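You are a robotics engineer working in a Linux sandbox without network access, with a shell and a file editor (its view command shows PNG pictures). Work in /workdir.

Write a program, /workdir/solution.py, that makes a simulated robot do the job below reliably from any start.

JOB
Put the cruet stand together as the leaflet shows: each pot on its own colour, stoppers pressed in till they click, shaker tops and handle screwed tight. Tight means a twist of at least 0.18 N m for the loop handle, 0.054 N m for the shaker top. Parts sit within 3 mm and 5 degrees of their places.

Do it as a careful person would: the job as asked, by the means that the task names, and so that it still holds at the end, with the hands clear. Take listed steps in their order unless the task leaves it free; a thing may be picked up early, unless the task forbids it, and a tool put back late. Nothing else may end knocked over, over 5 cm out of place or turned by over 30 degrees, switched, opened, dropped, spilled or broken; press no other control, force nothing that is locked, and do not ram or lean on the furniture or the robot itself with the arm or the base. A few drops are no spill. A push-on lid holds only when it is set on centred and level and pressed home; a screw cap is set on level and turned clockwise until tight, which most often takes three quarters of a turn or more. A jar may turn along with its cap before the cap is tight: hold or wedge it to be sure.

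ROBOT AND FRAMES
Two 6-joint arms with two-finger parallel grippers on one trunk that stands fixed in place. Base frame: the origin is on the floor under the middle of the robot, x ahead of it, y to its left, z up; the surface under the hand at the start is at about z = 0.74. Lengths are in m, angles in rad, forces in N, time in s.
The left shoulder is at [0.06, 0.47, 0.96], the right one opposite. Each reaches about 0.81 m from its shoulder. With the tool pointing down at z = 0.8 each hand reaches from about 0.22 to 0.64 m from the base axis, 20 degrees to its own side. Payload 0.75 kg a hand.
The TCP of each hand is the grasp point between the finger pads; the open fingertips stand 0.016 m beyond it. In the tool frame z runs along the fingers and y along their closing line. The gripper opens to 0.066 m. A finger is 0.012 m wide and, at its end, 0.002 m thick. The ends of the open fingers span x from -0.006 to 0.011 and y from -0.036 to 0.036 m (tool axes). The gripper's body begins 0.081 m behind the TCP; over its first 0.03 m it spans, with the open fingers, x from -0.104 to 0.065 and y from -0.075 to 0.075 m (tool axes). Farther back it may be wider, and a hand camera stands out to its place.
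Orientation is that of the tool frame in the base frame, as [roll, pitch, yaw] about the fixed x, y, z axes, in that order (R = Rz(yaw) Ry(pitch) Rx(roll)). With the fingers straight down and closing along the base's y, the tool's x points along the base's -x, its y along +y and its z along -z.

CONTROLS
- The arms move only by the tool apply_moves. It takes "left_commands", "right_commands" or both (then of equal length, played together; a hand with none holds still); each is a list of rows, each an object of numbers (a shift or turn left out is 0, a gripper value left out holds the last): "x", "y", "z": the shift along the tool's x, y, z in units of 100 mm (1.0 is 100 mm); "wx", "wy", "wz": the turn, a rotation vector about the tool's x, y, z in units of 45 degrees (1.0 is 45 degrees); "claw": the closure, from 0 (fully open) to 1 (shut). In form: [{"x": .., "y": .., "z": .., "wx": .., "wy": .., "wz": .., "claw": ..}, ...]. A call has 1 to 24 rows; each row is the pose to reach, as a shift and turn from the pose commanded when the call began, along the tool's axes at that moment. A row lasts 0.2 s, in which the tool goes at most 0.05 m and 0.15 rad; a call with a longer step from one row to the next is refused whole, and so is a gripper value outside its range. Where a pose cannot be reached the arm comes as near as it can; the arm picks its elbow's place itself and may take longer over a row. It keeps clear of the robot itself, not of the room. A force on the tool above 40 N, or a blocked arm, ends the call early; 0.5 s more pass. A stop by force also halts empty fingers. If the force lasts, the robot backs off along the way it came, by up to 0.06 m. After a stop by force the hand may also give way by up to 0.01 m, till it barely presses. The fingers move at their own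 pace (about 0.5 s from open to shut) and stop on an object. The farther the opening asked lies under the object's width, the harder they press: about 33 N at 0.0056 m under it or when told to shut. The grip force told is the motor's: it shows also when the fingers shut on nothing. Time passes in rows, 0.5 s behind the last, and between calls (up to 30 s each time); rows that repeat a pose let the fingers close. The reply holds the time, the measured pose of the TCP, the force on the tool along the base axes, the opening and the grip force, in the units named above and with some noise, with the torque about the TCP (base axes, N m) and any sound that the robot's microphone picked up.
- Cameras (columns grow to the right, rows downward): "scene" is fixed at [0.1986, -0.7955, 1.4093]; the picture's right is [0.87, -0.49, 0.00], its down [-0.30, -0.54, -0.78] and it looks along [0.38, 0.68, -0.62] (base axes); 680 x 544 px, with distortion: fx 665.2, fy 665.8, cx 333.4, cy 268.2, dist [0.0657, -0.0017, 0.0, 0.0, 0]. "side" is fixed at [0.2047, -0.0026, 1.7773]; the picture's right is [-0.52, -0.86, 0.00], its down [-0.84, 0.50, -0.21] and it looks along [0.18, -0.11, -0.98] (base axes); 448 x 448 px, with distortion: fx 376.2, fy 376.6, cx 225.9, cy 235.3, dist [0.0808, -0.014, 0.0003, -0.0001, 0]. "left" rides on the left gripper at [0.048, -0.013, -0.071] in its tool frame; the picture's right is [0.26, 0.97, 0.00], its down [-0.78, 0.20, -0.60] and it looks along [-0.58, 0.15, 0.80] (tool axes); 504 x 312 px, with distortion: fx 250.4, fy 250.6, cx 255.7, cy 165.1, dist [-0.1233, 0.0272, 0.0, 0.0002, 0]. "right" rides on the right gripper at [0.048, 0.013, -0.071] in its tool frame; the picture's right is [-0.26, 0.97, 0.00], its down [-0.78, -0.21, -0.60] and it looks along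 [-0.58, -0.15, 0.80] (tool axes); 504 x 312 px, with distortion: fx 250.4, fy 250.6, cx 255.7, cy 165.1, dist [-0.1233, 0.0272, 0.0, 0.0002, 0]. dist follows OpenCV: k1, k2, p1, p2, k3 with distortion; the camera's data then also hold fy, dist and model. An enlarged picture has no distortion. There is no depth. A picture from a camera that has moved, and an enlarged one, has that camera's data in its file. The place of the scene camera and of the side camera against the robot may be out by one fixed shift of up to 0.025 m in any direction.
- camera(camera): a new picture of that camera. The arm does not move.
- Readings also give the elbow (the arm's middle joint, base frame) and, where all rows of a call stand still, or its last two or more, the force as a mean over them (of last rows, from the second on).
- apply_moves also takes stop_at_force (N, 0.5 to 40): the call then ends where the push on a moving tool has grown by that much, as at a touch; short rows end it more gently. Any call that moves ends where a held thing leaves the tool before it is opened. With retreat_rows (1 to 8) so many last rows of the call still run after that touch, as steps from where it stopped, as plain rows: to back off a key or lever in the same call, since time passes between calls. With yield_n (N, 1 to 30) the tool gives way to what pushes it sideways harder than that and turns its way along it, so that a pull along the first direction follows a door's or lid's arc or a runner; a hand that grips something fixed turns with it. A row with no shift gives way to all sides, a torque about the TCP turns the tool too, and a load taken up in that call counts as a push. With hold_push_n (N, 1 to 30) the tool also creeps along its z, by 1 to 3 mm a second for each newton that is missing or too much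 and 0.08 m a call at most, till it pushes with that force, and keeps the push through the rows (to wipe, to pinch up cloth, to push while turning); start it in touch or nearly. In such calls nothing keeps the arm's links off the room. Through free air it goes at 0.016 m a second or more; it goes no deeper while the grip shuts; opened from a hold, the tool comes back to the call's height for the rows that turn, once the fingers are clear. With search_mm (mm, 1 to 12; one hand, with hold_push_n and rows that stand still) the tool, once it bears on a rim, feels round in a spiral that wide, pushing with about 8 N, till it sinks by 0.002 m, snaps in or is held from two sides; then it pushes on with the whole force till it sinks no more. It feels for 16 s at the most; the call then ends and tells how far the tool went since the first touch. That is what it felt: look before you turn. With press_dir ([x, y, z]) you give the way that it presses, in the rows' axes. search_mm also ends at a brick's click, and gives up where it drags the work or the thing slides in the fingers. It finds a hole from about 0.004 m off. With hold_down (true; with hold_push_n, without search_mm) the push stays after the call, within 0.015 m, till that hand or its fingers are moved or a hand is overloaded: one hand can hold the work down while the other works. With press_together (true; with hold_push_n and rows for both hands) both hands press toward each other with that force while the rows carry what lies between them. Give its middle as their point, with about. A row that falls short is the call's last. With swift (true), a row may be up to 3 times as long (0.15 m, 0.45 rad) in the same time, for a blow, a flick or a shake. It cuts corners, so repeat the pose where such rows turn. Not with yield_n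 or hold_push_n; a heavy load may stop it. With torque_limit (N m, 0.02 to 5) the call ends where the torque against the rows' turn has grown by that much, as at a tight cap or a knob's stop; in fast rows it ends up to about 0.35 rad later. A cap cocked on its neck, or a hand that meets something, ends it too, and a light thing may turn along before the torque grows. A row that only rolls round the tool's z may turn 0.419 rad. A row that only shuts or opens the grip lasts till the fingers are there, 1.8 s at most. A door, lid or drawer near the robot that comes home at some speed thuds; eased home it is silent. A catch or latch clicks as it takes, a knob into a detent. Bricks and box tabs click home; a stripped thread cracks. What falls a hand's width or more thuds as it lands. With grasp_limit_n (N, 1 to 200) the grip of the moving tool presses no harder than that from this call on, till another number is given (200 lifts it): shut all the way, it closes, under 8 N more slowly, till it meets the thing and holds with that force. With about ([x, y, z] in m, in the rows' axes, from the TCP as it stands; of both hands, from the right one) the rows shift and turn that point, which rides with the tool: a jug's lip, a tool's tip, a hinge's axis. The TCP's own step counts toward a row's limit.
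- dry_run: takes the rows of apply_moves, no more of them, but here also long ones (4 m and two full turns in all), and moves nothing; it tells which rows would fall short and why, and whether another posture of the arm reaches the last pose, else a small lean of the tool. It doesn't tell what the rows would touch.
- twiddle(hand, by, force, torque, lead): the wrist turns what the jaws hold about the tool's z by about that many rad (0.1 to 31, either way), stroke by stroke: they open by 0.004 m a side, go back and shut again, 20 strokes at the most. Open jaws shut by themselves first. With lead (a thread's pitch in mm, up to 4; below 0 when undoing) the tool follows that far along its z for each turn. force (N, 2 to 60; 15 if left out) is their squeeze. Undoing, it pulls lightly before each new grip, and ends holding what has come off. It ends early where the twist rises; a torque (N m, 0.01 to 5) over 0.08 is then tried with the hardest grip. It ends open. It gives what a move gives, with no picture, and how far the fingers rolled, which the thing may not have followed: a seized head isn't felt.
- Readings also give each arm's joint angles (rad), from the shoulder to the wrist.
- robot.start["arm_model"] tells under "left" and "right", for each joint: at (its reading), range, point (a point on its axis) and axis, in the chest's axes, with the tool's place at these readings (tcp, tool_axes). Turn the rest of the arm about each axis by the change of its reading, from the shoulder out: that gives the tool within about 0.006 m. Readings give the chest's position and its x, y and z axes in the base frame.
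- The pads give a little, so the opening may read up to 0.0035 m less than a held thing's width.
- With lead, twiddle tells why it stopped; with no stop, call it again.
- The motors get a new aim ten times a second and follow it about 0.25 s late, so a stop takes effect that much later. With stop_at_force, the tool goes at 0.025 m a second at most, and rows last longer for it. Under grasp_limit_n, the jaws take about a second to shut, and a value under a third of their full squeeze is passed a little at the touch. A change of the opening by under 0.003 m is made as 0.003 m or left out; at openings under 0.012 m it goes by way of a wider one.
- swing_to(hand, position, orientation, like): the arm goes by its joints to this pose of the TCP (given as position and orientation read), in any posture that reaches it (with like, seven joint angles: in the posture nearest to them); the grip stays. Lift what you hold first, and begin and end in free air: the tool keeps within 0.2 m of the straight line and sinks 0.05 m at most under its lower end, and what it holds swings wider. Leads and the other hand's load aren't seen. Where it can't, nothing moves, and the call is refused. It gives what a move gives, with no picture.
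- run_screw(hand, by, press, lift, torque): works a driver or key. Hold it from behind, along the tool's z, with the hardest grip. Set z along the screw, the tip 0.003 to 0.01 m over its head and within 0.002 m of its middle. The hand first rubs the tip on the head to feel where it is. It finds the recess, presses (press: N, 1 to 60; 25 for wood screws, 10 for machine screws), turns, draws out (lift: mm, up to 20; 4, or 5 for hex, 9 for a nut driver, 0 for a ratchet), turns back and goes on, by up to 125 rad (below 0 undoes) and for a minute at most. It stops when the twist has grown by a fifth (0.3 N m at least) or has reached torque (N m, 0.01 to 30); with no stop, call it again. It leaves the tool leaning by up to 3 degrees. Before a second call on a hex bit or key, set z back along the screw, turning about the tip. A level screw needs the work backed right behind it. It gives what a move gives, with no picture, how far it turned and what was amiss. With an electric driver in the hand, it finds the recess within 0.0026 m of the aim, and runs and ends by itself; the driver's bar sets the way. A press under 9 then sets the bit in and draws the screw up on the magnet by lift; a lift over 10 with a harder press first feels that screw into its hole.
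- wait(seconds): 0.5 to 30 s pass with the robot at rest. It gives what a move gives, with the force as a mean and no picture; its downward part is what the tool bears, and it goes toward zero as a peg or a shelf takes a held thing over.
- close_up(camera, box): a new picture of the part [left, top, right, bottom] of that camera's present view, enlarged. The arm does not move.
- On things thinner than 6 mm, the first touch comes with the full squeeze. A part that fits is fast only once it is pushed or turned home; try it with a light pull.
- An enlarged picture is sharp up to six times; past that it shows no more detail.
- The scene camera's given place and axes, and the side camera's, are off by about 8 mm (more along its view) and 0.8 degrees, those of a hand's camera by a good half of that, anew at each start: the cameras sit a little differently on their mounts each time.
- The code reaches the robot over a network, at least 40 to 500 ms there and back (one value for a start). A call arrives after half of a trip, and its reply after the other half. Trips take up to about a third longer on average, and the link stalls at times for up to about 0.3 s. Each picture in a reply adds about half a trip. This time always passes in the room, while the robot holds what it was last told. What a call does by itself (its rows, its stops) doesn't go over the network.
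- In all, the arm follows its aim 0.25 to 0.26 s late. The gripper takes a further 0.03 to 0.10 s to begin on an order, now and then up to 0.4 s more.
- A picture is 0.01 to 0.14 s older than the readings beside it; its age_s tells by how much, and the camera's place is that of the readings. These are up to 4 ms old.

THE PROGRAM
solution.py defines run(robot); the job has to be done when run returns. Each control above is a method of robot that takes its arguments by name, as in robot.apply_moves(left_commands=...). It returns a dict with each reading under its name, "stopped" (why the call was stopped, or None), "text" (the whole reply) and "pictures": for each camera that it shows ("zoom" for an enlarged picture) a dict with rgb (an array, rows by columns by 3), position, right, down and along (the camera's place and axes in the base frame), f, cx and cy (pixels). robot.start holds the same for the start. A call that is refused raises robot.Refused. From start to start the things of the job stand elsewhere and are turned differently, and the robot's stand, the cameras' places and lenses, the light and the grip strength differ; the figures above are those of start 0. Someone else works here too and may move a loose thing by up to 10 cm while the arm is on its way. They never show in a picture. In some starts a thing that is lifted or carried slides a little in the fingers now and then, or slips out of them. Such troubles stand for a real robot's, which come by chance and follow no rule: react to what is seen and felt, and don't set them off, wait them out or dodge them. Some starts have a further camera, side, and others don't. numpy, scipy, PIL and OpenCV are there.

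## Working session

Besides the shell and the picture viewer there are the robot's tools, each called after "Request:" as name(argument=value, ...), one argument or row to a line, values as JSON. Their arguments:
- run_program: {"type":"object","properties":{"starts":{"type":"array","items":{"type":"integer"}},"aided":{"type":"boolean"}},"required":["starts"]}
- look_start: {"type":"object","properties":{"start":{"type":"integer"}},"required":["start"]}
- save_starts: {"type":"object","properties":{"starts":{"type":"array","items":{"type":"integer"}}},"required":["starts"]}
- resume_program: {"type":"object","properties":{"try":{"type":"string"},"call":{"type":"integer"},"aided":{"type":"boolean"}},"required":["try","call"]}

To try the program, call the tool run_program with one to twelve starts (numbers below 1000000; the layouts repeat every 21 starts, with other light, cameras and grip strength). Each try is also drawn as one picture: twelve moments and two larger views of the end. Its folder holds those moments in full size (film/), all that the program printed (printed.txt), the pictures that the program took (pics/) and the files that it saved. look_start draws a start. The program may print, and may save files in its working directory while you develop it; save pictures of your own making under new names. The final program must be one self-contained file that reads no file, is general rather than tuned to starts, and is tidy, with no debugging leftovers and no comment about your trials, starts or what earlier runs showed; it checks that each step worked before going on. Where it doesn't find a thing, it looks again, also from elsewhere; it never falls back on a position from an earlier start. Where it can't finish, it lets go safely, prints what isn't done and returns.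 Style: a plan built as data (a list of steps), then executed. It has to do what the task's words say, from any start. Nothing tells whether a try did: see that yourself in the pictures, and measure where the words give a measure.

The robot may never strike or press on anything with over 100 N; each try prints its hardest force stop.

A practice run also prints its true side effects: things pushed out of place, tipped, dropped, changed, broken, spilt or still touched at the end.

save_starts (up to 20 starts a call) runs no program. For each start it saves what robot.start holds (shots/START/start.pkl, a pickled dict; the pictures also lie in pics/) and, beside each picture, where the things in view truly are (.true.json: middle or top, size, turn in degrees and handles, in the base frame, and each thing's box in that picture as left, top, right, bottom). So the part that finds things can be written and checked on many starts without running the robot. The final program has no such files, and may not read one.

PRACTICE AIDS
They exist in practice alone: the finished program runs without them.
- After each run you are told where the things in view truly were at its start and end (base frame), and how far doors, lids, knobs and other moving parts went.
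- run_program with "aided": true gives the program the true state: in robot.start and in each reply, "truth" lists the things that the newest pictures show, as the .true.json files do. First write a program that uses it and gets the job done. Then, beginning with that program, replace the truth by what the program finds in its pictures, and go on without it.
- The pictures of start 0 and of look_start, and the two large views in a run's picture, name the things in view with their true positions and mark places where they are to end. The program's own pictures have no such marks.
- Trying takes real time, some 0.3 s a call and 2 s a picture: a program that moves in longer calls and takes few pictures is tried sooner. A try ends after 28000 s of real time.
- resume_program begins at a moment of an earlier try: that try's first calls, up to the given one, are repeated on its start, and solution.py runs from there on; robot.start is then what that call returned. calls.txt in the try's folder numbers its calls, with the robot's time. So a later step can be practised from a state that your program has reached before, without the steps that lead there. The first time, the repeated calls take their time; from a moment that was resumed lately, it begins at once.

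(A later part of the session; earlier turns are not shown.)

```bash
cd /workdir; cat src/f_scout.py
```

```text
from f_bench import *

# ------------------------------------------------------------------- finding

# The postures from which each hand looks over the table, as arguments of station().
STATIONS = ((0.25, 15, 1.08, 0, 0), (0.45, 60, 1.05, 0, 55), (0.58, 52, 1.0, 30, 140), (0.6, 15, 1.0, 30, 140),
            (0.42, 35, 1.02, 30, 140))
LYING = ('stopper', 'handle')
# Large things are looked for first, so that their parts are not taken for small ones.
WAVES = (('rest', 'gallery', 'cruet'), ('shaker', 'crock', 'liner', 'lid', 'collar', 'top', 'handle'), ('stopper',))


def lies(T):
    return 0.3 < lean(T) < 2.8


def level(T, shape):
    """The pose nearest to T in which the shape rests on the bare table."""
    rest = min(shape.rests(), key=lambda rest: abs(lean(rest) - lean(T)))
    flat = pose((*carry(T, shape.middle[None])[0, :2], TABLE), EZ * heading(T[:3, 2 if lies(T) else 0])) @ rest
    roll = heading((np.linalg.inv(flat) @ T)[:3, 0])
    return flat @ spin(EZ, roll if shape.round else np.pi * round(roll / np.pi))


def tipped(T, shape):
    """Whether the shape leans in a way in which it does not rest by itself."""
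    return abs(lean(T) - lean(level(T, shape))) > 14 * DEG


def propped(T, shape, rest):
    """The pose in which the shape comes to lie where T is, with the wooden rest under a part of it."""
    for _ in range(2):
        points, middle = carry(T, shape.points), carry(T, shape.middle[None])[0]
        local = carry(np.linalg.inv(rest.pose), points) / MM
        ground = BOARD[0, 2] * (np.abs(local[:, :2]) < BOARD[0, :2] - 1).all(1)
        for x, radius, height in KNOBS:
            ground[np.hypot(local[:, 0] - x, local[:, 1]) < radius - 1] = height
        planes = ConvexHull(np.c_[(points - middle)[:, :2], TABLE + ground * MM - points[:, 2]]).equations
        planes = planes[planes[:, 2] >= min(0.7, planes[:, 2].max())]
        a, b, _, d = max(planes / planes[:, 2:3], key=lambda plane: plane[3])
        T = pose(middle - d * EZ, (-b, a, 0)) @ pose(-middle) @ T
    return T


def attitudes(kind, upset):
    """For each way in which a kind may lie, its poses over the origin.

    With upset at 0 that is the usual way, at 1 any way that it rests in, at 2 also leaning on something."""
    shape = SHAPES[kind]
    rests = [rest for rest in shape.rests() if (lies(rest) if kind in LYING else lean(rest) < 0.3)
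             or upset and (kind != 'collar' or lies(rest))]
    if upset > 1 and not shape.flat:
        rests += [shape.leaning(angle * DEG) for angle in (20, 37, 55, 72, 90, 108, 130, 155)]
    for rest in rests:
        span = 2 * np.pi if lies(rest) or kind == 'rest' else np.pi / 3 if kind in ('base', 'gallery') else 0
        count = int(span * shape.radius / (5.5 * MM)) + 1
        yield spin(EZ, np.arange(count) * span / count) @ rest


def seen_as(thing, T):
    return thing.shape.polished() if thing.kind == 'top' or thing.kind == 'handle' and lies(T) else thing.shape


def guises(thing):
    return [thing.shape] + [thing.shape.polished()] * (thing.kind in ('top', 'handle'))


def standout(views, shape, poses, colour):
    """How much more of this colour the shape has at each pose than the table round it."""
    halo = carry(poses, shape.middle[None]) + spin(EZ, AZIMUTHS[::4])[:, :3, 0] * (shape.radius + 0.008)
    around_it = 0 if colour in ('metal', 'white') else tinted(views, halo, colour).mean(-1)
    return tinted(views, carry(poses, shape.core), colour).mean(-1) - 0.6 * around_it


class Scout(Bench):
    """Finding the things, and the arms' own errors."""

    def survey(self):
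        """Look over the whole table with both hand cameras, and find every thing."""
        views = []
        self.forget()
        for arm in self.arms:
            arm.jaws(OPEN)
            arm.lift(max(0, 1.02 - arm.tool[2, 3]), 0.04)
            arm.follow(station(arm, *PARKED))
        for arm in self.arms:
            for place in STATIONS:
                arm.follow(station(arm, *place))
                views += [self.wide(arm), self.zoom(arm, (0, 0, 252, 156)), self.zoom(arm, (252, 0, 504, 156))]
            arm.follow(station(arm, *PARKED))
        views += self.calibrate(self.spot_base(views[::3]))
        self.identify([view.refresh() for view in views])
        self.adjust(views)
        self.fence()
        self.search([thing.middle for thing in self.standing()], views)
        self.fence()

    def spot_base(self, views, least=0.08):
        """The base's rough pose, from whichever single picture shows it best."""
        shape, found = self.base.shape, []
        wells = np.array([np.add(around(k), (0, 0, 14)) for k in range(6)]) * MM
        for pot in self.standing():
            if pot.fitted and pot.guide.kind == 'gallery':
                wells[WELLS.index(pot.colour)] += pot.shape.middle
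        for view in views:
            for score, T in zip(*Atlas([view], 3 * MM).peaks(shape, next(attitudes('base', 0))[::2], 3)):
                match = np.array([tinted([view], carry(T, wells), colour) for colour in WELLS])
                for k in range(6):
                    found.append((score * np.roll(match, -k, 1).diagonal().mean(), T @ spin(EZ, k * np.pi / 3)))
        log('base', *sorted((round(float(s), 2) for s, _ in found), reverse=True)[:8])
        score, T = max(found, key=lambda entry: entry[0])
        if score < least:
            raise Trouble('the base is not to be seen')
        return T

    def calibrate(self, T):
        """Find both arms' errors from pictures of the base, taken in very different postures."""
        self.base.pose, self.back = T, T[0, 3] + 0.1
        shape, spot, views = self.base.shape, Spot(T, (0.05, 0.05, 0.3 * MM, 0.002, 0.002, 0.2)), []
        for arm in self.arms:
            qs, _ = self.viewpoints(arm, T[:3, 3] + 0.017 * EZ, 0.3, 4000)
            tools = arm.place(qs)
            qs = qs[(tools[:, 2, 3] > 0.9) & (tools[:, 0, 3] < T[0, 3] - 0.03) & (np.abs(qs[:, 3]) < 1.4)]
            if len(qs) < 6:
                raise Trouble('the %s hand cannot get a view of the base' % arm.side)
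            chosen = [qs[:, 5].argmax()]
            while len(chosen) < 6:
                unlike = np.linalg.norm((qs[:, None] - qs[chosen]) * (3, 1, 1, 1.5, 1.5, 1), axis=2)
                chosen.append(unlike.min(1).argmax())
            for count, q in enumerate(sorted(qs[chosen], key=lambda q: q[5])):
                self.go(arm, q)
                reach = 0.032 / (1 + count) ** 0.7
                start = spot.pose if count else self.spot_base([self.wide(arm)])
                views.append(self.photo(arm, carry(start, shape.skin), reach))
                doubt = leeway(start, start, reach / MM / 2, reach / MM / 10)
                turns = AZIMUTHS[:5] * 0.4 - 8 * DEG if count < 2 else np.zeros(1)
                start = slide(views[-1], shape, start @ spin(EZ, turns), doubt, 0.04)[0][1]
                fit = Fit(views[-1], shape, Fit(views[-1], shape, start, doubt, reach=5 * MM).pose, doubt, prior=start)
                self.rig.add(spot, fit)
                self.rig.solve()
            self.park(arm)
        for _ in range(2):
            self.rig.sights = []
            fits = [Fit(view.refresh(), shape, spot.pose, leeway(T, T, 4, 0.7), reach=2 * MM) for view in views]
            for fit in fits:
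                self.rig.add(spot, fit)
            self.rig.solve()
        log('calibrate', np.array([fit.support for fit in fits]), self.rig.misfit, spot.pose[:3, 3], *[a.errors / np.r_[[DEG] * 6, [MM] * 6, [DEG] * 3] for a in self.arms])
        if sum(fit.support < 0.3 or misfit > 40 for fit, misfit in zip(fits, self.rig.misfit)) > 1:
            raise Trouble('the pictures of the base do not agree')
        self.base.pose = spot.pose
        self.balance(views)
        return views

    def balance(self, views):
        """Take each camera's colour cast from the bare metal between the wells."""
        plate = np.array([around(k + 0.5, radius) + 12 * EZ for k in range(6) for radius in (28, 76)]) * MM
        points = carry(self.base.pose, plate)[None]
        for arm in self.arms:
            tints = [sample(view.tints, view.project(points))[0] for view in views if view.arm is arm]
            arm.cast = (np.median(tints, (0, 1)) - TINTS['metal']) * (1, 1, 0)

    def adjust(self, views):
        """Sharpen the arms' errors with all the standing things, and then the things' poses."""
        self.rig.sights, spots = [], {}
        for thing in self.standing():
            if not lies(thing.pose):
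                T, shape = level(thing.pose, thing.shape), seen_as(thing, thing.pose)
                spots[thing] = Spot(T, (0.05, 0.05, 0.3 * MM, 0.002, 0.002, 0.1))
                others, doubt = self.others(None, thing), leeway(T, T, (3, 3, 2), 0.5)
                for view in views:
                    if view.focal[0] > 300 and view.clear(view.project(thing.middle), 15):
                        for _, start in slide(view, shape, [T], doubt, 4 * MM, others):
                            fit = Fit(view, shape, start, doubt, others, reach=2 * MM)
                            if fit.share > 0.6 and fit.support > 0.4:
                                self.rig.add(spots[thing], fit)
        self.rig.solve(3)
        views = [view.refresh() for view in views]
        for thing in self.standing():
            if thing in spots:
                thing.pose = spots[thing].pose
            else:
                thing.pose = self.examine(views, thing, level(thing.pose, thing.shape))[0]

    def search(self, clues, views=(), fallen=False):
        """Look from ever new places, nearest the clues first, till every thing is known beyond doubt."""
        views, sought = list(views), [thing for thing in self.things.values() if thing.pose is None or thing.doubtful]
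        places = block(np.arange(230, 800, 25), np.arange(-700, 701, 25), (1000 * TABLE + 15,))
        likely = np.exp(-np.linalg.norm((places[:, None] - clues)[..., :2], axis=2).min(1) / 0.07)
        checked = np.full((1, 3), np.inf)
        for turn in range(7):
            doubtful = [thing for thing in sought if thing.pose is not None and thing.doubtful]
            fresh = [thing for thing in doubtful if np.linalg.norm(checked - thing.middle, axis=1).min() > 0.02]
            log('search', turn, 'missing', [t.name for t in self.missing()], 'doubtful', [(t.name, round(t.sup, 2), t in fresh) for t in doubtful])
            if not (fresh or self.missing() or doubtful and turn < 2):
                break
            for arm in self.arms:
                if arm.gap < 0.05 and room(carry(arm.tool, hand_skin(OPEN)[0]), 0, self.solids()) > 0.01:
                    arm.jaws(OPEN)
            for thing in fresh:
                checked = np.vstack([checked, thing.middle])
                views += self.close_views(thing)
            for _ in range(2 if self.missing() or not fresh else 0):
                wanted = likely * np.exp(-sum(np.minimum(view.merit(places), 1) for view in views))
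                near = np.linalg.norm(places - places[wanted.argmax()], axis=1) < 0.09
                arm = self.vantage(places[near], wanted[near], views[-1:])
                views += [self.photo(arm, places[near], 0.02), self.wide(arm)]
            self.identify(views, fallen * (1 + (turn > 0)), checked, 7 + turn)
        for thing in sought:
            thing.doubtful = False
        if self.missing():
            raise Trouble('the %s is nowhere to be seen' % self.missing()[0].name)

    def vantage(self, places, wanted, earlier):
        """Bring a camera to where it sees most of the wanted places, away from the earlier views; returns its arm."""
        others, options = self.others(None), []
        for arm in self.arms:
            qs, costs = self.viewpoints(arm, places.mean(0), 0.2 + 0.7 * np.ptp(places, axis=0).max() ** 1.2)
            for q, cost in zip(qs[:20], costs):
                lens = View(arm.first_picture, arm, q - arm.offset)
                seen = lens.merit(places) * lens.unhidden(places + 0.012 * unit(lens.eye - places), others)
                fresh = min([1] + [np.linalg.norm(view.eye - lens.eye) / 0.15 for view in earlier])
                options.append((np.sum(wanted * seen) * fresh / (4 + cost + 0.3 * np.abs(q - arm.q).max()), arm, q))
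        for _, arm, q in sorted(options, key=lambda option: -option[0])[:6]:
            try:
                self.way(arm, q)
            except Trouble:
                continue
            self.make_way(arm)
            self.go(arm, q)
            return arm
        raise Trouble('there is no place to look from')

    def close_views(self, thing, border=0.02):
        """Enlarged pictures of a thing from two sides."""
        views, core = [], carry(thing.pose, thing.shape.core)
        for _ in range(2):
            views.append(self.photo(self.vantage(core, 1, views), core, border))
        return views

    def inspect(self, thing, lifts=(0,)):
        """The pose and support of a thing that is about where it is thought to be, tipped, or a lift higher."""
        views, others, middle, found = self.close_views(thing), self.others(None, thing), pose(thing.middle), []
        yaws = np.zeros(1) if thing.shape.round else np.arange(-40, 41, 20 if thing.kind == 'handle' else 8) * DEG
        upright = [T for lift in lifts for T in raised(thing.pose, lift) @ spin(EZ, yaws)]
        tips = pose(turn=[around(i, 10 * DEG) for i in range(6)] + [around(i / 2, 20 * DEG) for i in range(12)])
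        askew = list(middle @ tips @ np.linalg.inv(middle) @ raised(thing.pose, lifts[-1] / 2))
        for shape in guises(thing):
            slid = [slide(view, shape, upright + askew, leeway(thing.pose, middle, (5, 5, 0.5), 0.1), 9 * MM, others)
                    for view in views]
            for T in upright + [T for best in slid for _, T in best[:3]]:
                found.append((*triangulate(views, shape, T, leeway(T, middle, 2.5, (2, 2, 10)), others), shape))
        T, support, shape = max(found, key=lambda entry: entry[1])
        T, support = self.vetted(views, thing, T, support)
        log('inspect', thing.name, '%.2f' % support, 'P' * shape.shiny, (T - thing.pose)[:3, 3] * 1e3, gap_between(thing.pose, T)[3:] / DEG)
        [self.note(view, thing, T, shape, prior=thing.pose, how='inspect') for view in views]  # dev
        return T, support

    def vetted(self, views, thing, T, support):
        """A fit's pose and support, tested against the two ways in which an outline can fit and still be wrong.

        A thing on a neck may be gone and leave only the neck's edges, and a tumbled thing may lie end for end."""
        def evidence(thing, T, others):
            doubt = leeway(T, pose(carry(T, thing.shape.middle[None])[0]), 2, 2)
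            fits = [Fit(view, seen_as(thing, T), T, doubt, others) for view in views]
            return np.mean([(fit.support - 0.45) * fit.length for fit in fits])

        guide, turned = thing.guide, T @ pose(2 * thing.shape.middle, np.pi * EY)
        others = self.others(None, thing, guide)
        if guide and guide.shape.round and guide.fitted and np.linalg.norm((T - thing.seat)[:3, 3]) < 0.008:
            bare = evidence(guide, guide.pose, others) - evidence(guide, guide.pose, others + [(thing.shape, T)])
            log('    bare %.0f' % bare)
            if bare > 8 + 80 * max(0, support - 0.6):
                return T, 0
        if thing.strayed and thing.shape.round and thing.kind != 'collar':
            others = self.others(views[0].arm, thing)
            log('    either way %.0f %.0f' % (evidence(thing, T, others), evidence(thing, turned, others)))
            if evidence(thing, turned, others) > max(evidence(thing, T, others), 0) + 5:
                return turned, support
        return T, support

    def facing(self, gallery):
        """The gallery's pose, after its wide rings have been told from its narrow ones in two close pictures."""
        views, others = self.close_views(gallery, 0.01), self.others(None, gallery)
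        turns = gallery.pose @ spin(EZ, AZIMUTHS[::6])
        supports = [triangulate(views, gallery.shape, T, leeway(T, T, 1.5, (0.5, 0.5, 2)), others)[1] for T in turns]
        log('facing', np.array(supports))
        return turns[np.argmax(supports)]

    def find_base(self):
        """Find the base anew, and with it all that is fitted on it."""
        base, views = self.base, []
        for _ in range(2):
            arm = self.vantage(base.skin, 1, views)
            views += [self.photo(arm, base.skin, 0.02), self.wide(arm)]
        found, built_on = [], self.things['collar'].fitted
        for T in [self.spot_base(views[1::2], 0 if built_on else 0.08), base.pose][:1 + built_on]:
            self.shift_stand(T)
            T, support = triangulate(views, base.shape, T, leeway(T, T, (5, 5, 0.3), (0.1, 0.1, 4)),
                                     self.others(None, base), (6 * MM, 3 * MM, 2 * MM))
            found.append((support + 0.05 * len(found), T))
        support, T = max(found, key=lambda entry: entry[0])
        log('find_base', support, T[:3, 3], heading(T[:3, 0]) / DEG)
        if support < 0.3:
            raise Lost(base)
        self.shift_stand(level(T, base.shape))

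    def shift_stand(self, T):
        shift = T @ np.linalg.inv(self.base.pose)
        for thing in self.standing():
            if thing.fitted or thing is self.base:
                thing.pose = shift @ thing.pose

    def identify(self, views, upset=0, checked=(), depth=7):
        """Give a pose to each missing or doubtful thing; more is asked at places that were seen from close by."""
        guesses = {thing: thing.pose for thing in self.standing() if thing.doubtful}
        for thing in guesses:
            thing.pose = None
        beds = [self.things['rest'] for thing in self.missing() if thing.kind in LYING]
        atlas = Atlas(views, known=self.others(None, *beds))
        for wave in WAVES:
            found = []
            for kind in wave:
                things = [thing for thing in self.missing() if thing.kind == kind]
                starts = [guesses[thing] for thing in things if thing in guesses]
                for poses in attitudes(kind, upset) if things else ():
                    count = len(things) + (3 if tipped(poses[0], SHAPES[kind]) else depth)
                    starts += self.candidates(views, things, *atlas.peaks(SHAPES[kind], poses, 300), count)
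                for T, support in (self.examine(views, things[0], start) for start in starts):
                    tints = [tinted(views, carry(T, thing.shape.core), thing.colour).mean() for thing in things]
                    found += [(support * tint ** 0.5, thing, T) for thing, tint in zip(things, tints)]
            for merit, thing, T in sorted(found, key=lambda entry: -entry[0]):
                points = carry(T, np.vstack([thing.shape.skin, thing.shape.core]))
                close = any(np.linalg.norm(place - points.mean(0)) < 0.03 for place in checked)
                least = 0.2 if thing.kind == 'handle' else 0.38 if close and thing.colour != 'metal' else 0.27
                if thing.pose is None and merit > least and self.vacant(points) and self.borne(T, thing.shape):
                    sure = 0.55 if upset and thing.colour == 'metal' and not close else 0.43
                    thing.pose, thing.doubtful = T, merit < sure
                    thing.sup = merit; log('  found', thing.name, '%.2f' % merit, thing.middle * 1e3, '%.0f' % (lean(T) / DEG))  # dev

    def candidates(self, views, things, scores, poses, count):
        """The likeliest of these poses for things that are all of one kind."""
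        shape, picks = things[0].shape, set()
        footprints = carry(poses, shape.core)[:, :, None] * (1, 1, 0)
        scores = scores * (self.vacant(footprints, *[self.things['rest']] * (things[0].kind in LYING)).mean(1) > 0.7)
        if self.field is not None:
            scores = scores * np.exp(-outside(self.field, footprints.mean((1, 2))).clip(0.02, 0.1) / 0.08)
        for thing in things:
            ranks = scores * standout(views, shape, poses, thing.colour)
            picks |= {k for k in np.argsort(-ranks)[:count] if ranks[k] > 0.3 * ranks.max()}
        return [poses[k] for k in picks]

    def borne(self, T, shape):
        """Whether the shape can stay at T, resting on the table alone or leaning on a known thing."""
        return not tipped(T, shape) or room(carry(T, shape.skin), 0, self.solids()) < 8 * MM

    def vacant(self, points, *skip):
        """Whether each set of points lies neither in nor under a known thing."""
        lifted = np.maximum(points, (-9, -9, TABLE + 3.6 * MM))
        return room(lifted, 0, self.solids(*skip)) > -2.5 * MM

    def examine(self, views, thing, T):
        """Fit a thing that seems to be at T in the pictures that show it best; returns its pose and support."""
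        shape, others, rest = seen_as(thing, T), self.others(None, thing), self.things['rest']
        skin = carry(T, shape.skin)
        merits = [np.mean(view.merit(skin) * view.unhidden(skin, others)) for view in views]
        chosen = []
        for k in np.argsort(merits)[::-1]:
            if merits[k] > 0.15 * max(merits) and all(np.linalg.norm(views[k].eye - v.eye) > 0.02 for v in chosen):
                chosen.append(views[k])
        middle = pose(carry(T, shape.middle[None])[0])
        starts = T @ spin(EZ, AZIMUTHS[::6]) if thing.kind == 'gallery' else [T]
        shifts, turns = (3, 3, 0.7), (1, 1, 2 if thing.kind in ('gallery', 'rest') else 0.1)
        if lies(T) and chosen:
            yaws = AZIMUTHS[::2] if shape.radius < 0.04 else np.array([0, -5, 5, -10, 10]) * DEG
            starts, turns = list(middle @ spin(EZ, yaws) @ np.linalg.inv(middle) @ T), (2, 2, 8)
            if abs(lean(T) - lean(level(T, shape))) > 8 * DEG:
                shifts, turns = 3, 8
            on_rest = rest.pose is not None and room(skin[None], 0, solids_of(rest.shape, rest.pose)) < 6 * MM
            if on_rest:
                slopes = pose(shape.middle, np.array([-40, -20, 20, 40] * shape.round)[:, None] * DEG * EY)
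                starts += [propped(start, shape, rest) for start in starts] + [
                    raised(start @ slope @ pose(-shape.middle), 5 * MM) for start in starts for slope in slopes]
            reach = 0.02 if thing.kind == 'collar' else 0.012
            slid = slide(chosen[0], shape, starts, leeway(T, middle, (5, 5, 0.1), 0.1), reach, others)
            starts = [start for _, start in slid[:5]] or [T]
            if on_rest:
                rolls = spin(EZ, np.array([0] if shape.round else [0, -0.3, 0.3]))
                starts, turns = [T for start in starts for T in propped(start, shape, rest) @ rolls], 6
        found = []
        for start in starts:
            doubt = leeway(start, pose(carry(start, shape.middle[None])[0]), shifts, turns)
            found.append(triangulate(chosen[:3], shape, start, doubt, others))
        return max(found, key=lambda entry: entry[1])
```

View /workdir/tmp/ends44.png

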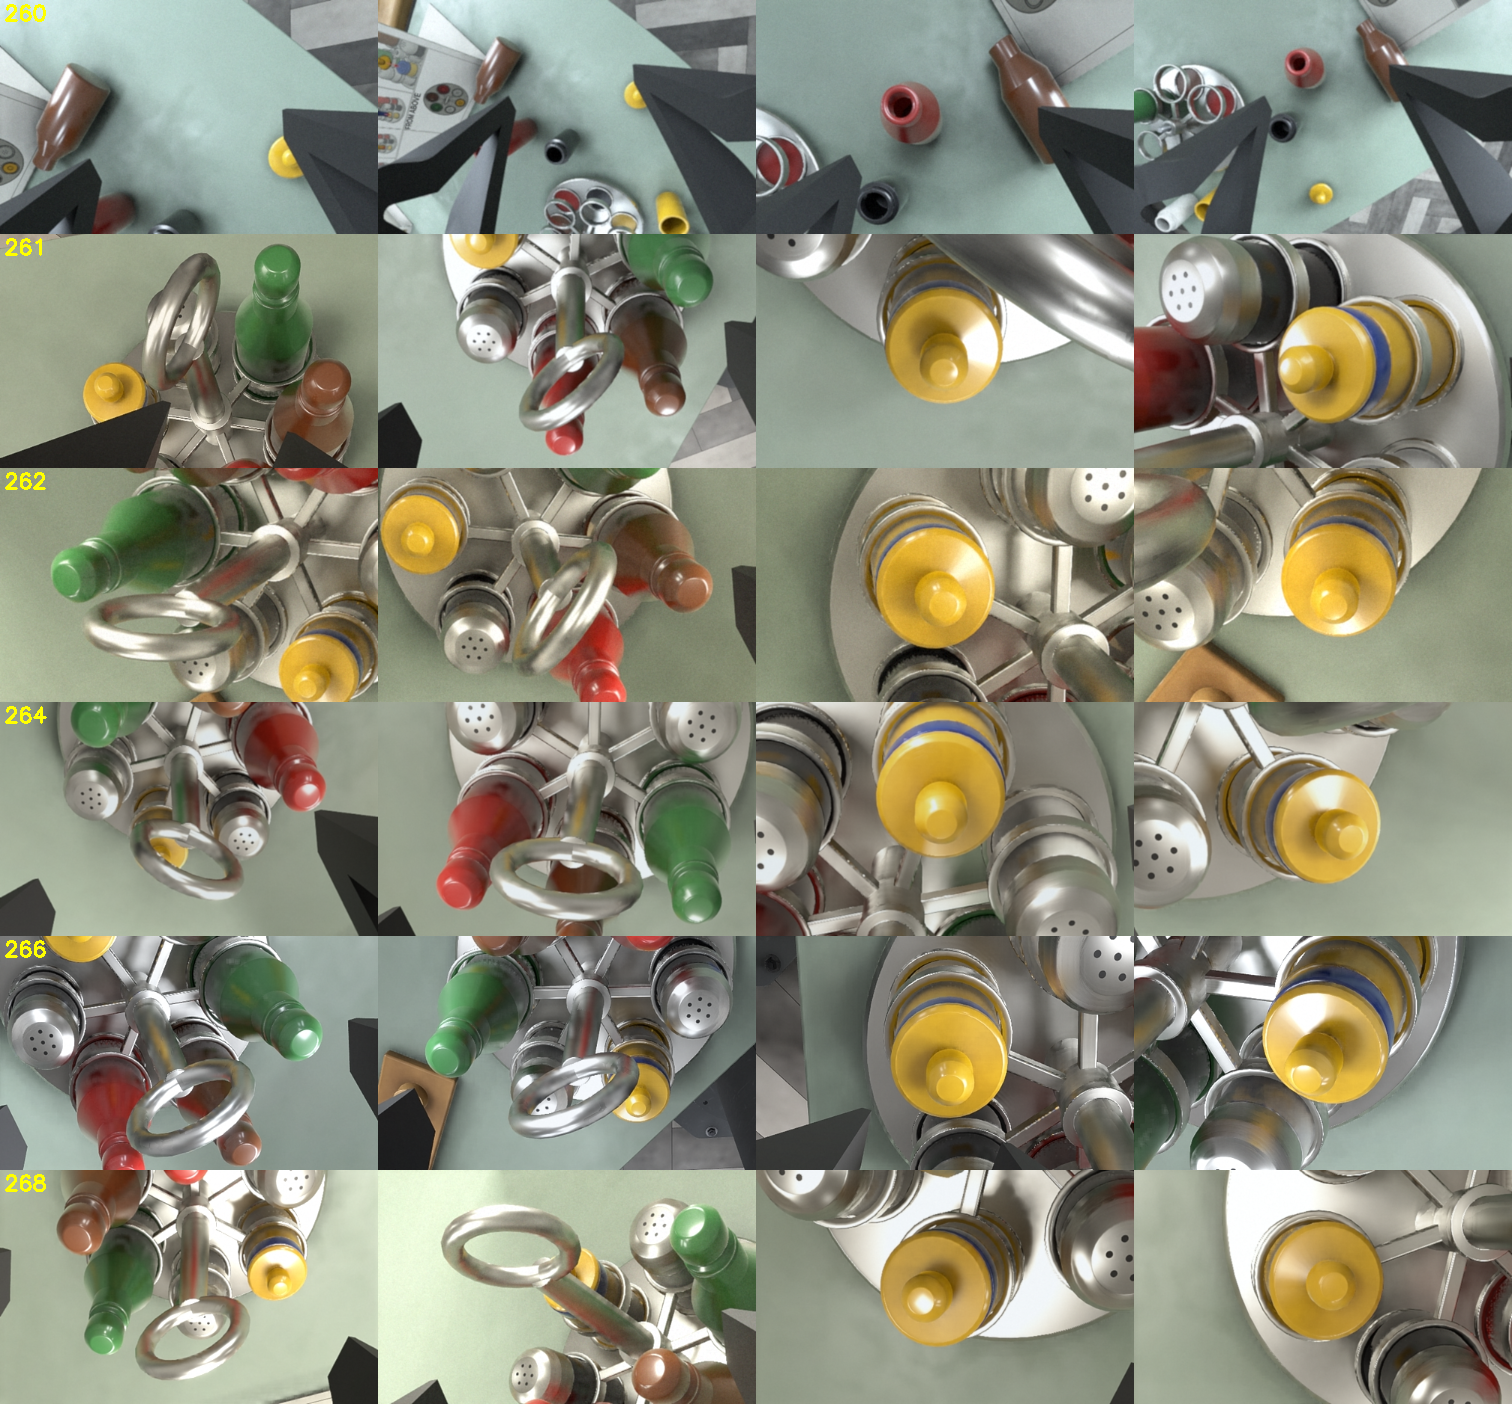

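```bash
cd /workdir; ls runs | tail -14; ls runs/044_start268 | head; cat runs/044_start268/printed.txt; wc -l runs/044_start268/calls.txt; cat dev/pics.py dev/pick.py dev/harness.py; cat src/f_bench.py
```

```text
041_start238
042_start231
043_start242
043_start244
043_start251
043_start252
043_start253
043_start256
044_start260
044_start261
044_start262
044_start264
044_start266
044_start268
calls.txt
film
film.png
pics
printed.txt
solution.py
At "fit handle": the handle is not where it was expected.
The cruet stand is put together.
1409 runs/044_start268/calls.txt
"""mont.py RUN a b [cols] : montage of the program's pictures with call numbers in a..b -> tmp/m.png"""
import sys,glob,cv2,numpy as np
a,b=int(sys.argv[2]),int(sys.argv[3]); c=int(sys.argv[4]) if sys.argv[4:] else 3
fs=sorted((int(f.split('/')[-1].split('_')[0]),f) for f in glob.glob(f'/workdir/runs/{sys.argv[1]}/pics/*.png'))
ims=[]
for n,f in fs:
    if a<=n<=b:
        im=cv2.resize(cv2.imread(f),(504,312)); cv2.putText(im,f.split('/')[-1][:-4],(4,20),0,.7,(0,255,255),2); ims.append(im)
ims+=[np.zeros_like(ims[0])]*(-len(ims)%c)
cv2.imwrite('/workdir/tmp/m.png',np.vstack([np.hstack(ims[i:i+c]) for i in range(0,len(ims),c)])); print(len(ims))
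"""pick.py RUN cols n n n ... : chosen program pictures -> tmp/m.png"""
import sys,glob,cv2; sys.path.insert(0,'/workdir/dev'); from mont import mont
fs=[glob.glob(f'/workdir/runs/{sys.argv[1]}/pics/{int(n):03d}_*.png')[0] for n in sys.argv[3:]]
mont([cv2.imread(f)[...,::-1] for f in fs],int(sys.argv[2]),'/workdir/tmp/m.png',sys.argv[3:])
"""dev wrapper of the job: logging, recording, checkpoints"""
import sys,os; sys.path[:0]=['/workdir/src','/workdir/dev']
from h_job import *; from rec import Rec
import pickle,time,traceback
np.set_printoptions(precision=2,suppress=True,linewidth=260)
START=int(os.getcwd().split('start')[-1].split('_')[0]) if 'start' in os.getcwd() else -1
REC=[]; _f=[]
def _log(*a):
    _f or _f.append(open('log.txt','a')); print('[%d %.0f]'%(REC[0].n,REC[0].clock),*a,file=_f[0],flush=True)
def _strip(b,r):
    b.robot=r
    for a in b.arms: a.robot=r
    for t in b.things.values(): t.shape=SHAPES[t.kind] if r else None
def checkpoint(b):
    r=b.robot; _strip(b,None)
    try: pickle.dump(b,open(f'state_{r.n}.pkl','wb'))
    finally: _strip(b,r)
def restore(run,n,robot=None):
    import glob
    b=pickle.load(open(glob.glob(f'/workdir/runs/{run}/state_{n}.pkl')[0],'rb')); _strip(b,robot or type('R',(),dict(Refused=KeyError,n=0,note=lambda *a,**k:0)))
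    for a in b.arms: a.biases=[x for x in getattr(a,'biases',[]) if np.ndim(x)]
    for a in b.arms: a.__dict__.setdefault('cast',np.zeros(3))
    for t in b.things.values(): t.__dict__.setdefault("strayed",False)
    b.__dict__.setdefault("spread",np.vstack([t.skin for t in b.standing()]))
    return b
Job.checkpoint=checkpoint
def main(robot,resume=None,plan=PLAN,before=None,cls=Job):
    r=Rec(robot); REC[:]=[r]; LOG[:]=[_log]; t0=time.time()
    if resume: r.n=resume[1]; log('RESUME',r.n); job=restore(f'{resume[0]}_start{START}',resume[1],r)
    else: job=cls(r)
    try:
        before and before(job)
        left,trouble=job.carry_out(plan); job.withdraw()
        print('LEFT %s because %s'%(left[0],trouble) if left else 'DONE','calls',r.n,'clock %.0f real %.0f cpu %.0f rss %d'%(r.clock,time.time()-t0,time.process_time(),__import__('resource').getrusage(0).ru_maxrss/1024))
    except Exception:
        log(traceback.format_exc()); print(traceback.format_exc()[-500:])
def views_of(run,a,b):
    """job as at the last state before call a, and the views of calls a..b"""
    import glob,rec
    n=max(k for k in (int(f.split('_')[-1][:-4]) for f in glob.glob(f'/workdir/runs/{run}/state_*.pkl')) if k<=a)
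    j=restore(run,n); out=[]; txt=open(f'/workdir/runs/{run}/log.txt').read(); i=int(txt.split('RESUME ')[1].split()[0]) if 'RESUME' in txt else 0
    j.__dict__.setdefault('shunned',[])
    for arm in j.arms: arm.__dict__.setdefault('biases',[])
    for name,k,r in rec.read(run):
        if name in('note','start') or 'refused' in r: continue
        i+=1
        if i>b: break
        if 'left_position' in r:
            for arm in j.arms: arm.read(r)
        if i>=a and name in('camera','close_up'):
            j.robot.n=i; out.append(View(list(rec.unpack(r)['pictures'].values())[0],j.arms[k['camera']=='right']))
    return j,out
class Dropper(Job):
    """drops each listed thing once, a little after it was taken"""
    def take(s,thing,g):
        r=super().take(thing,g)
        if r and thing.name in s.todrop and not thing.fitted:
            s.todrop.remove(thing.name); arm=g.arm; u=s.rng.uniform; h=u(.035,.075)
            up=raised(arm.tool,h); a=u(0,7); tipped=pose(up[:3,3],np.array([np.cos(a),np.sin(a),0])*u(.15,.6))@pose(-up[:3,3])@up
            arm.lift(.02,.01); arm.line(up)
            if np.isfinite(burden(arm,tipped[None],arm.gap+.01,s.space(),0)[0]): arm.line(tipped)
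            arm.load=None; thing.pose=arm.tool@arm.hold; log('DROP',thing.name,thing.middle*1e3,'%.0f'%(lean(thing.pose)/DEG))
            arm.jaws(g.width+.008); arm.lift(.04); arm.jaws(0); raise Lost(thing)
        return r
def drops(robot,names,skip=('screw','click')):
    r=Rec(robot); REC[:]=[r]; LOG[:]=[_log]; t0=time.time(); job=Dropper(r); job.todrop=set(names); job.rng=np.random.default_rng(START)
    plan=[p for p in PLAN if p[0] not in skip]; import h_job; h_job.TRIES=5; done=[]
    try:
        while True:
            job.failures=0; left,trouble=job.carry_out(plan)
            if not left: break
            print('FAILED',left[0],trouble,r.n); log('FAILED',left[0],trouble)
            if left[0][1] in('base','collar','gallery'): break
            try: job.recover(None)
            except Trouble: break
            gone={left[0][1]}|{t.name for t in job.missing()}
            for _ in range(2): gone|={t.name for t in job.things.values() if t.guide and t.guide.name in gone}
            plan=[p for p in plan if p[1] not in gone]
            for t in job.missing(): del job.things[t.name]
        job.withdraw(); print('END calls',r.n,'real %.0f'%(time.time()-t0))
    except Exception:
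        log(traceback.format_exc()); print(traceback.format_exc()[-500:])
class Forgetter(Job):
    """loses each listed thing once, just after it was let go in its place"""
    tolose={'collar','gallery','vinegar cruet','oil stopper','salt shaker','first top','crock','liner','lid','handle'}
    def let_go(s,arm,T):
        thing=arm.load; fit=super().let_go(arm,T)
        if thing.name in s.tolose and not thing.fitted and np.linalg.norm((T-thing.seat)[:3,3])<.01:
            s.tolose=s.tolose-{thing.name}; log('FORGET',thing.name); raise Lost(thing)
        return fit
class Flipper(Job):
    def flip(s,thing):
        if thing.strayed: return
        s.make_room(thing); s.turn_over(thing); log('FLIPPED',lean(thing.pose)/DEG); s.park(s.arms[0]); s.park(s.arms[1]); raise Lost(thing)
    def right(s,thing):
        if getattr(thing,'righted',0): return
        log('RIGHTING',lean(thing.pose)/DEG); s.make_room(thing); s.fetch(thing,None); thing.righted=1; log('RIGHTED',lean(thing.pose)/DEG)
class Slipper(Job):
    """lets each listed thing go once, in the middle of its first carry"""
    def standing(s,*skip): return [t for t in super().standing(*skip) if t.pose[0,3]<2]
    def go(s,arm,goal):
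        thing=arm.load
        if not (thing and thing.name in s.todrop and not thing.fitted and np.linalg.norm((arm.place(goal)-arm.tool)[:3,3])>.09): return super().go(arm,goal)
        s.todrop.remove(thing.name); k=int(s.rng.integers(1,9)); way=s.way(arm,goal)
        def rows(moves,claw=None,**o):
            scaled=np.reshape(moves,(-1,6))/np.repeat([.1,np.pi/4],3); j=min(k,len(scaled)-2)
            rr=[dict(zip(('x','y','z','wx','wy','wz'),map(float,r))) for r in scaled[:j+1]]
            rr[-1]['claw']=float(np.clip(1-(arm.grasp.width+.008)/.066,0,1))
            arm.load=None; arm.call('apply_moves',**{arm.side+'_commands':rr}); arm.sent=arm.reading; return 'drop'
        arm.rows=rows
        try: arm.follow(way)
        finally: del arm.rows
        thing.pose=arm.tool@arm.hold; log('DROP',thing.name,'row',k,thing.middle*1e3,'%.0f'%(lean(thing.pose)/DEG))
        arm.jaws(0); raise Lost(thing)
def slips(robot,names,skip=('screw','click'),tries=4):
    r=Rec(robot); REC[:]=[r]; LOG[:]=[_log]; t0=time.time(); job=Slipper(r); job.todrop=set(names); job.rng=np.random.default_rng(START)
    plan=[p for p in PLAN if p[0] not in skip]; import h_job; h_job.TRIES=tries; h_job.print=lambda *a:None
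    try:
        while True:
            job.failures=0; left,trouble=job.carry_out(plan)
            if not left: break
            print('FAILED',left[0],trouble,r.n); log('FAILED',left[0],trouble)
            try: job.recover(None)
            except Trouble: break
            gone={t.name for t in job.missing()} or {left[0][1]}
            if gone&{'base','collar','gallery'}: break
            for _ in range(2): gone|={t.name for t in job.things.values() if t.guide and t.guide.name in gone}
            plan=[p for p in plan if p[1] not in gone]
            for t in job.missing(): t.pose=pose((3,0,0)); t.stuck=True
        job.withdraw(); print('END calls',r.n,'real %.0f'%(time.time()-t0))
    except Exception:
        log(traceback.format_exc()); print(traceback.format_exc()[-500:])
from e_plan import *

# ----------------------------------------------------------------- the bench

# The name, kind and colour of each thing.
KIT = (('base', 'base', 'metal'), ('collar', 'collar', 'metal'), ('gallery', 'gallery', 'metal'),
       ('oil cruet', 'cruet', 'green'), ('vinegar cruet', 'cruet', 'brown'), ('sauce cruet', 'cruet', 'red'),
       ('oil stopper', 'stopper', 'green'), ('vinegar stopper', 'stopper', 'brown'),
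       ('sauce stopper', 'stopper', 'red'), ('salt shaker', 'shaker', 'white'), ('pepper shaker', 'shaker', 'black'),
       ('first top', 'top', 'metal'), ('second top', 'top', 'metal'), ('crock', 'crock', 'yellow'),
       ('liner', 'liner', 'blue'), ('lid', 'lid', 'yellow'), ('handle', 'handle', 'metal'), ('rest', 'rest', 'wood'))
PARKED = (0.25, -15, 1.08, 0, 0)
OPEN = 0.066


def station(arm, distance, azimuth, height, tilt, roll):
    """Joint angles for a tool pose given around the shoulder, in degrees and mirrored for the left arm."""
    mirror = 1 if arm.side == 'right' else -1
    azimuth = mirror * azimuth * DEG
    point = SHOULDER[arm.side] * (1, 1, 0) + (distance * np.cos(azimuth), distance * np.sin(azimuth), height)
    return arm.solve(tool_pose(point, azimuth, tilt * DEG, mirror * roll * DEG))


def hull_of(points):
    """The sides of an outline round the points: outward normals, and how far out each side lies."""
    normals = spin(EZ, np.arange(24) * np.pi / 12)[:, :2, 0]
    return normals, (points @ normals.T).max(0)


def outside(hull, points):
    return (points[..., :2] @ hull[0].T - hull[1]).max(-1)


class Bench:
    """The arms, what is known of the things on the table, and the ways to look at them."""

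    def __init__(self, robot):
        self.robot = robot
        self.arms = [Arm(robot, side) for side in SHOULDER]
        self.things = {name: Thing(name, kind, colour) for name, kind, colour in KIT}
        self.base = self.things['base']
        self.dice, self.failures, self.attempt, self.shunned = np.random.default_rng(0), 0, np.eye(4), []
        self.forget()

    def forget(self):
        self.rig, self.back = Rig(self.arms), 0.8
        self.field = self.spread = self.court = None
        for thing in self.things.values():
            thing.pose = None
        for arm in self.arms:
            arm.errors = np.zeros(15)

    def missing(self):
        return [thing for thing in self.things.values() if thing.pose is None]

    def standing(self, *skip):
        held = [arm.load for arm in self.arms]
        return [t for t in self.things.values() if t.pose is not None and t not in skip and t not in held]

    def solids(self, *skip):
        return np.vstack([np.zeros((0, 10))] + [solids_of(t.shape, t.pose) for t in self.standing(*skip)])

    def space(self, *skip):
        return Space(self.solids(*skip), self.ground, self.shunned)

    def fence(self):
        """Take the patch that the kit is spread over as the only part of the table that is known to be clear."""
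        self.field = hull_of(np.array([thing.middle[:2] for thing in self.standing()]))
        self.spread = np.vstack([thing.skin for thing in self.standing()])
        self.widen()

    def widen(self):
        """Let the hands come down over that patch, and also wherever a thing has rolled to."""
        points = np.vstack([self.spread] + [thing.skin for thing in self.standing()])[:, :2]
        self.court, self.back = hull_of(np.vstack([points, points * (0, 1)])), points[:, 0].max()

    def table(self, radius):
        """Places on the table where a disc of this radius lies within the patch."""
        places = block(np.arange(250, 750, 12), np.arange(-700, 700, 12), (1000 * TABLE,))
        return places[outside(self.field, places) < -radius]

    def ground(self, points):
        beyond = 0.13 if self.court is None else outside(self.court, points)
        unknown = max([0] + [2 * thing.shape.middle[2] + 0.005 for thing in self.missing() if thing.kind != 'handle'])
        wall = np.clip(2.5 * (points[..., 0] - self.back - 0.03), 0, 0.35)
        return TABLE + np.maximum(np.clip(1.2 * (beyond - 0.03), unknown, 0.15), wall)

    def others(self, arm, *skip):
        shown = [(t.shape, t.pose) for t in self.standing(*skip)]
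        return shown + ([(arm.load.shape, arm.tool @ arm.hold)] if arm and arm.load and arm.load not in skip else [])

    def way(self, arm, goal):
        space, load = self.space(), carry(arm.hold, arm.load.shape.skin) if arm.load else np.zeros((0, 3))
        try:
            return route(arm, arm.q, goal, space, load)
        except Trouble:
            via = station(arm, *PARKED)
            return np.vstack([route(arm, arm.q, via, space, load), route(arm, via, goal, space, load)])

    def go(self, arm, goal):
        stopped = arm.follow(self.way(arm, goal))
        if stopped or np.linalg.norm((arm.tool - arm.place(goal))[:3, 3]) > 0.024:
            raise Trouble('the %s arm was held up on its way' % arm.side)

    def park(self, arm):
        goal = station(arm, *PARKED)
        if np.abs(goal - arm.q).max() > 0.15:
            self.go(arm, goal)

    def make_way(self, arm):
        for other in self.arms:
            if other is not arm and not other.load:
                self.park(other)

    def note(self, view, thing, T, shape, **more):  # dev
        self.robot.note('fit', name=thing.name, pose=T, errors=view.arm.errors.copy(), q=view.reading, gap=view.gap, side=view.arm.side, others=[(t.kind, t.pose) for t in self.standing(thing)], shiny=shape.shiny, pic=view.number, told=view.arm.told_mount, **more)  # dev

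    def wide(self, arm):
        arm.call('wait', seconds=0.5)
        return View(self.robot.camera(camera=arm.side)['pictures'][arm.side], arm)

    def zoom(self, arm, box):
        return View(self.robot.close_up(camera=arm.side, box=[int(edge) for edge in box])['pictures']['zoom'], arm)

    def photo(self, arm, points, border=0.0):
        """An enlarged picture that takes in these points."""
        arm.call('wait', seconds=0.5)
        lens = View(arm.first_picture, arm, arm.reading)
        uv, pad = lens.project(points), border / lens.pixel(points.mean(0)) + 3
        low, high = np.clip(uv.min(0) - pad, 0, lens.size), np.clip(uv.max(0) + pad, 0, lens.size)
        half = np.maximum((high - low) / 2, 24)
        middle = np.clip((low + high) / 2, half, lens.size - half)
        return self.zoom(arm, np.round(np.r_[middle - half, middle + half]))

    def viewpoints(self, arm, point, distance, count=1500):
        """Joint angles from which the camera has the point in free sight, and what each costs."""
        draw = self.dice.uniform
        tools = tool_pose(np.zeros((count, 3)), heading(point - arm.shoulder) + draw(-1.3, 1.3, count),
                          draw(0, 1, count) ** 2, draw(-np.pi, np.pi, count))
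        sight = arm.mount[:3, :3] @ unit((0, -0.26, 1))
        aim = arm.mount[:3, 3] + sight * draw(0.9, 1.15, (count, 1)) * distance
        tools[:, :3, 3] = point - np.einsum('nij,nj->ni', tools[:, :3, :3], aim)
        tools = tools[(tools[:, :3, :3] @ sight)[:, 2] < -0.55]
        cost = burden(arm, raised(tools, -0.02), arm.gap + 0.02, self.space(), 0.02)
        return arm.solve(tools[np.isfinite(cost)]), cost[np.isfinite(cost)]
```

```bash
cd /workdir; sed -n '860,1409p' runs/044_start268/calls.txt | cut -c1-110 | awk 'NR%1==0' | grep -n -E "camera|close_up" | head -80; sed -n '1,3p' runs/044_start268/calls.txt | cut -c1-200; ls runs/044_start268/pics | grep png | tail -60 | tr '\n' ' '
```

```text
9:868 1068.0 s close_up
12:871 1073.2 s close_up
16:875 1081.2 s close_up
18:877 1082.3 s camera
29:888 1095.7 s close_up
32:891 1098.1 s close_up
46:905 1111.6 s close_up
51:910 1125.1 s close_up
53:912 1126.3 s camera
64:923 1138.8 s close_up
72:931 1146.5 s close_up
77:936 1158.4 s close_up
79:938 1159.6 s camera
91:950 1173.2 s close_up
93:952 1174.6 s close_up
109:968 1189.7 s close_up
113:972 1196.5 s close_up
115:974 1197.7 s camera
124:983 1208.4 s close_up
127:986 1210.5 s close_up
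139:998 1221.1 s close_up
143:1002 1228.0 s close_up
145:1004 1229.8 s camera
154:1013 1244.6 s close_up
157:1016 1246.8 s close_up
193:1052 1278.7 s close_up
196:1055 1281.0 s close_up
230:1089 1310.8 s close_up
233:1092 1313.0 s close_up
271:1130 1345.6 s close_up
273:1132 1348.9 s close_up
292:1151 1366.2 s close_up
295:1154 1374.0 s close_up
298:1157 1379.0 s close_up
305:1164 1388.3 s close_up
308:1167 1393.3 s close_up
312:1171 1403.3 s close_up
314:1173 1404.5 s camera
317:1176 1410.2 s close_up
319:1178 1411.3 s camera
322:1181 1425.5 s close_up
324:1183 1426.7 s camera
327:1186 1431.2 s close_up
329:1188 1432.3 s camera
332:1191 1466.8 s close_up
335:1194 1472.5 s close_up
339:1198 1507.2 s close_up
341:1200 1509.1 s camera
349:1208 1524.5 s close_up
352:1211 1528.9 s close_up
354:1213 1532.5 s close_up
367:1226 1544.5 s close_up
372:1231 1557.3 s close_up
532:1391 1744.0 s close_up
537:1396 1755.1 s close_up
542:1401 1770.5 s close_up
545:1404 1774.6 s close_up
1 0.8 s apply_moves
2 1.6 s apply_moves
3 4.3 s apply_moves
374_zoom.png 377_zoom.png 394_zoom.png 401_zoom.png 403_left.png 413_zoom.png 416_zoom.png 431_zoom.png 436_zoom.png 438_left.png 449_zoom.png 451_zoom.png 462_zoom.png 477_zoom.png 479_left.png 489_zoom.png 491_zoom.png 501_zoom.png 519_zoom.png 521_left.png 533_zoom.png 535_zoom.png 545_zoom.png 557_zoom.png 559_left.png 569_zoom.png 572_zoom.png 588_zoom.png 593_zoom.png 595_left.png 604_zoom.png 607_zoom.png 623_zoom.png 628_zoom.png 630_left.png 638_zoom.png 640_zoom.png 656_zoom.png 660_zoom.png 771_zoom.png 775_zoom.png 780_zoom.png 782_left.png 792_zoom.png 795_zoom.png 808_zoom.png 813_zoom.png 922_zoom.png 925_zoom.png 929_zoom.png 931_left.png 942_zoom.png 945_zoom.png 959_zoom.png 965_zoom.png 967_right.png 978_zoom.png 986_zoom.png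 991_zoom.png 993_left.png 
```

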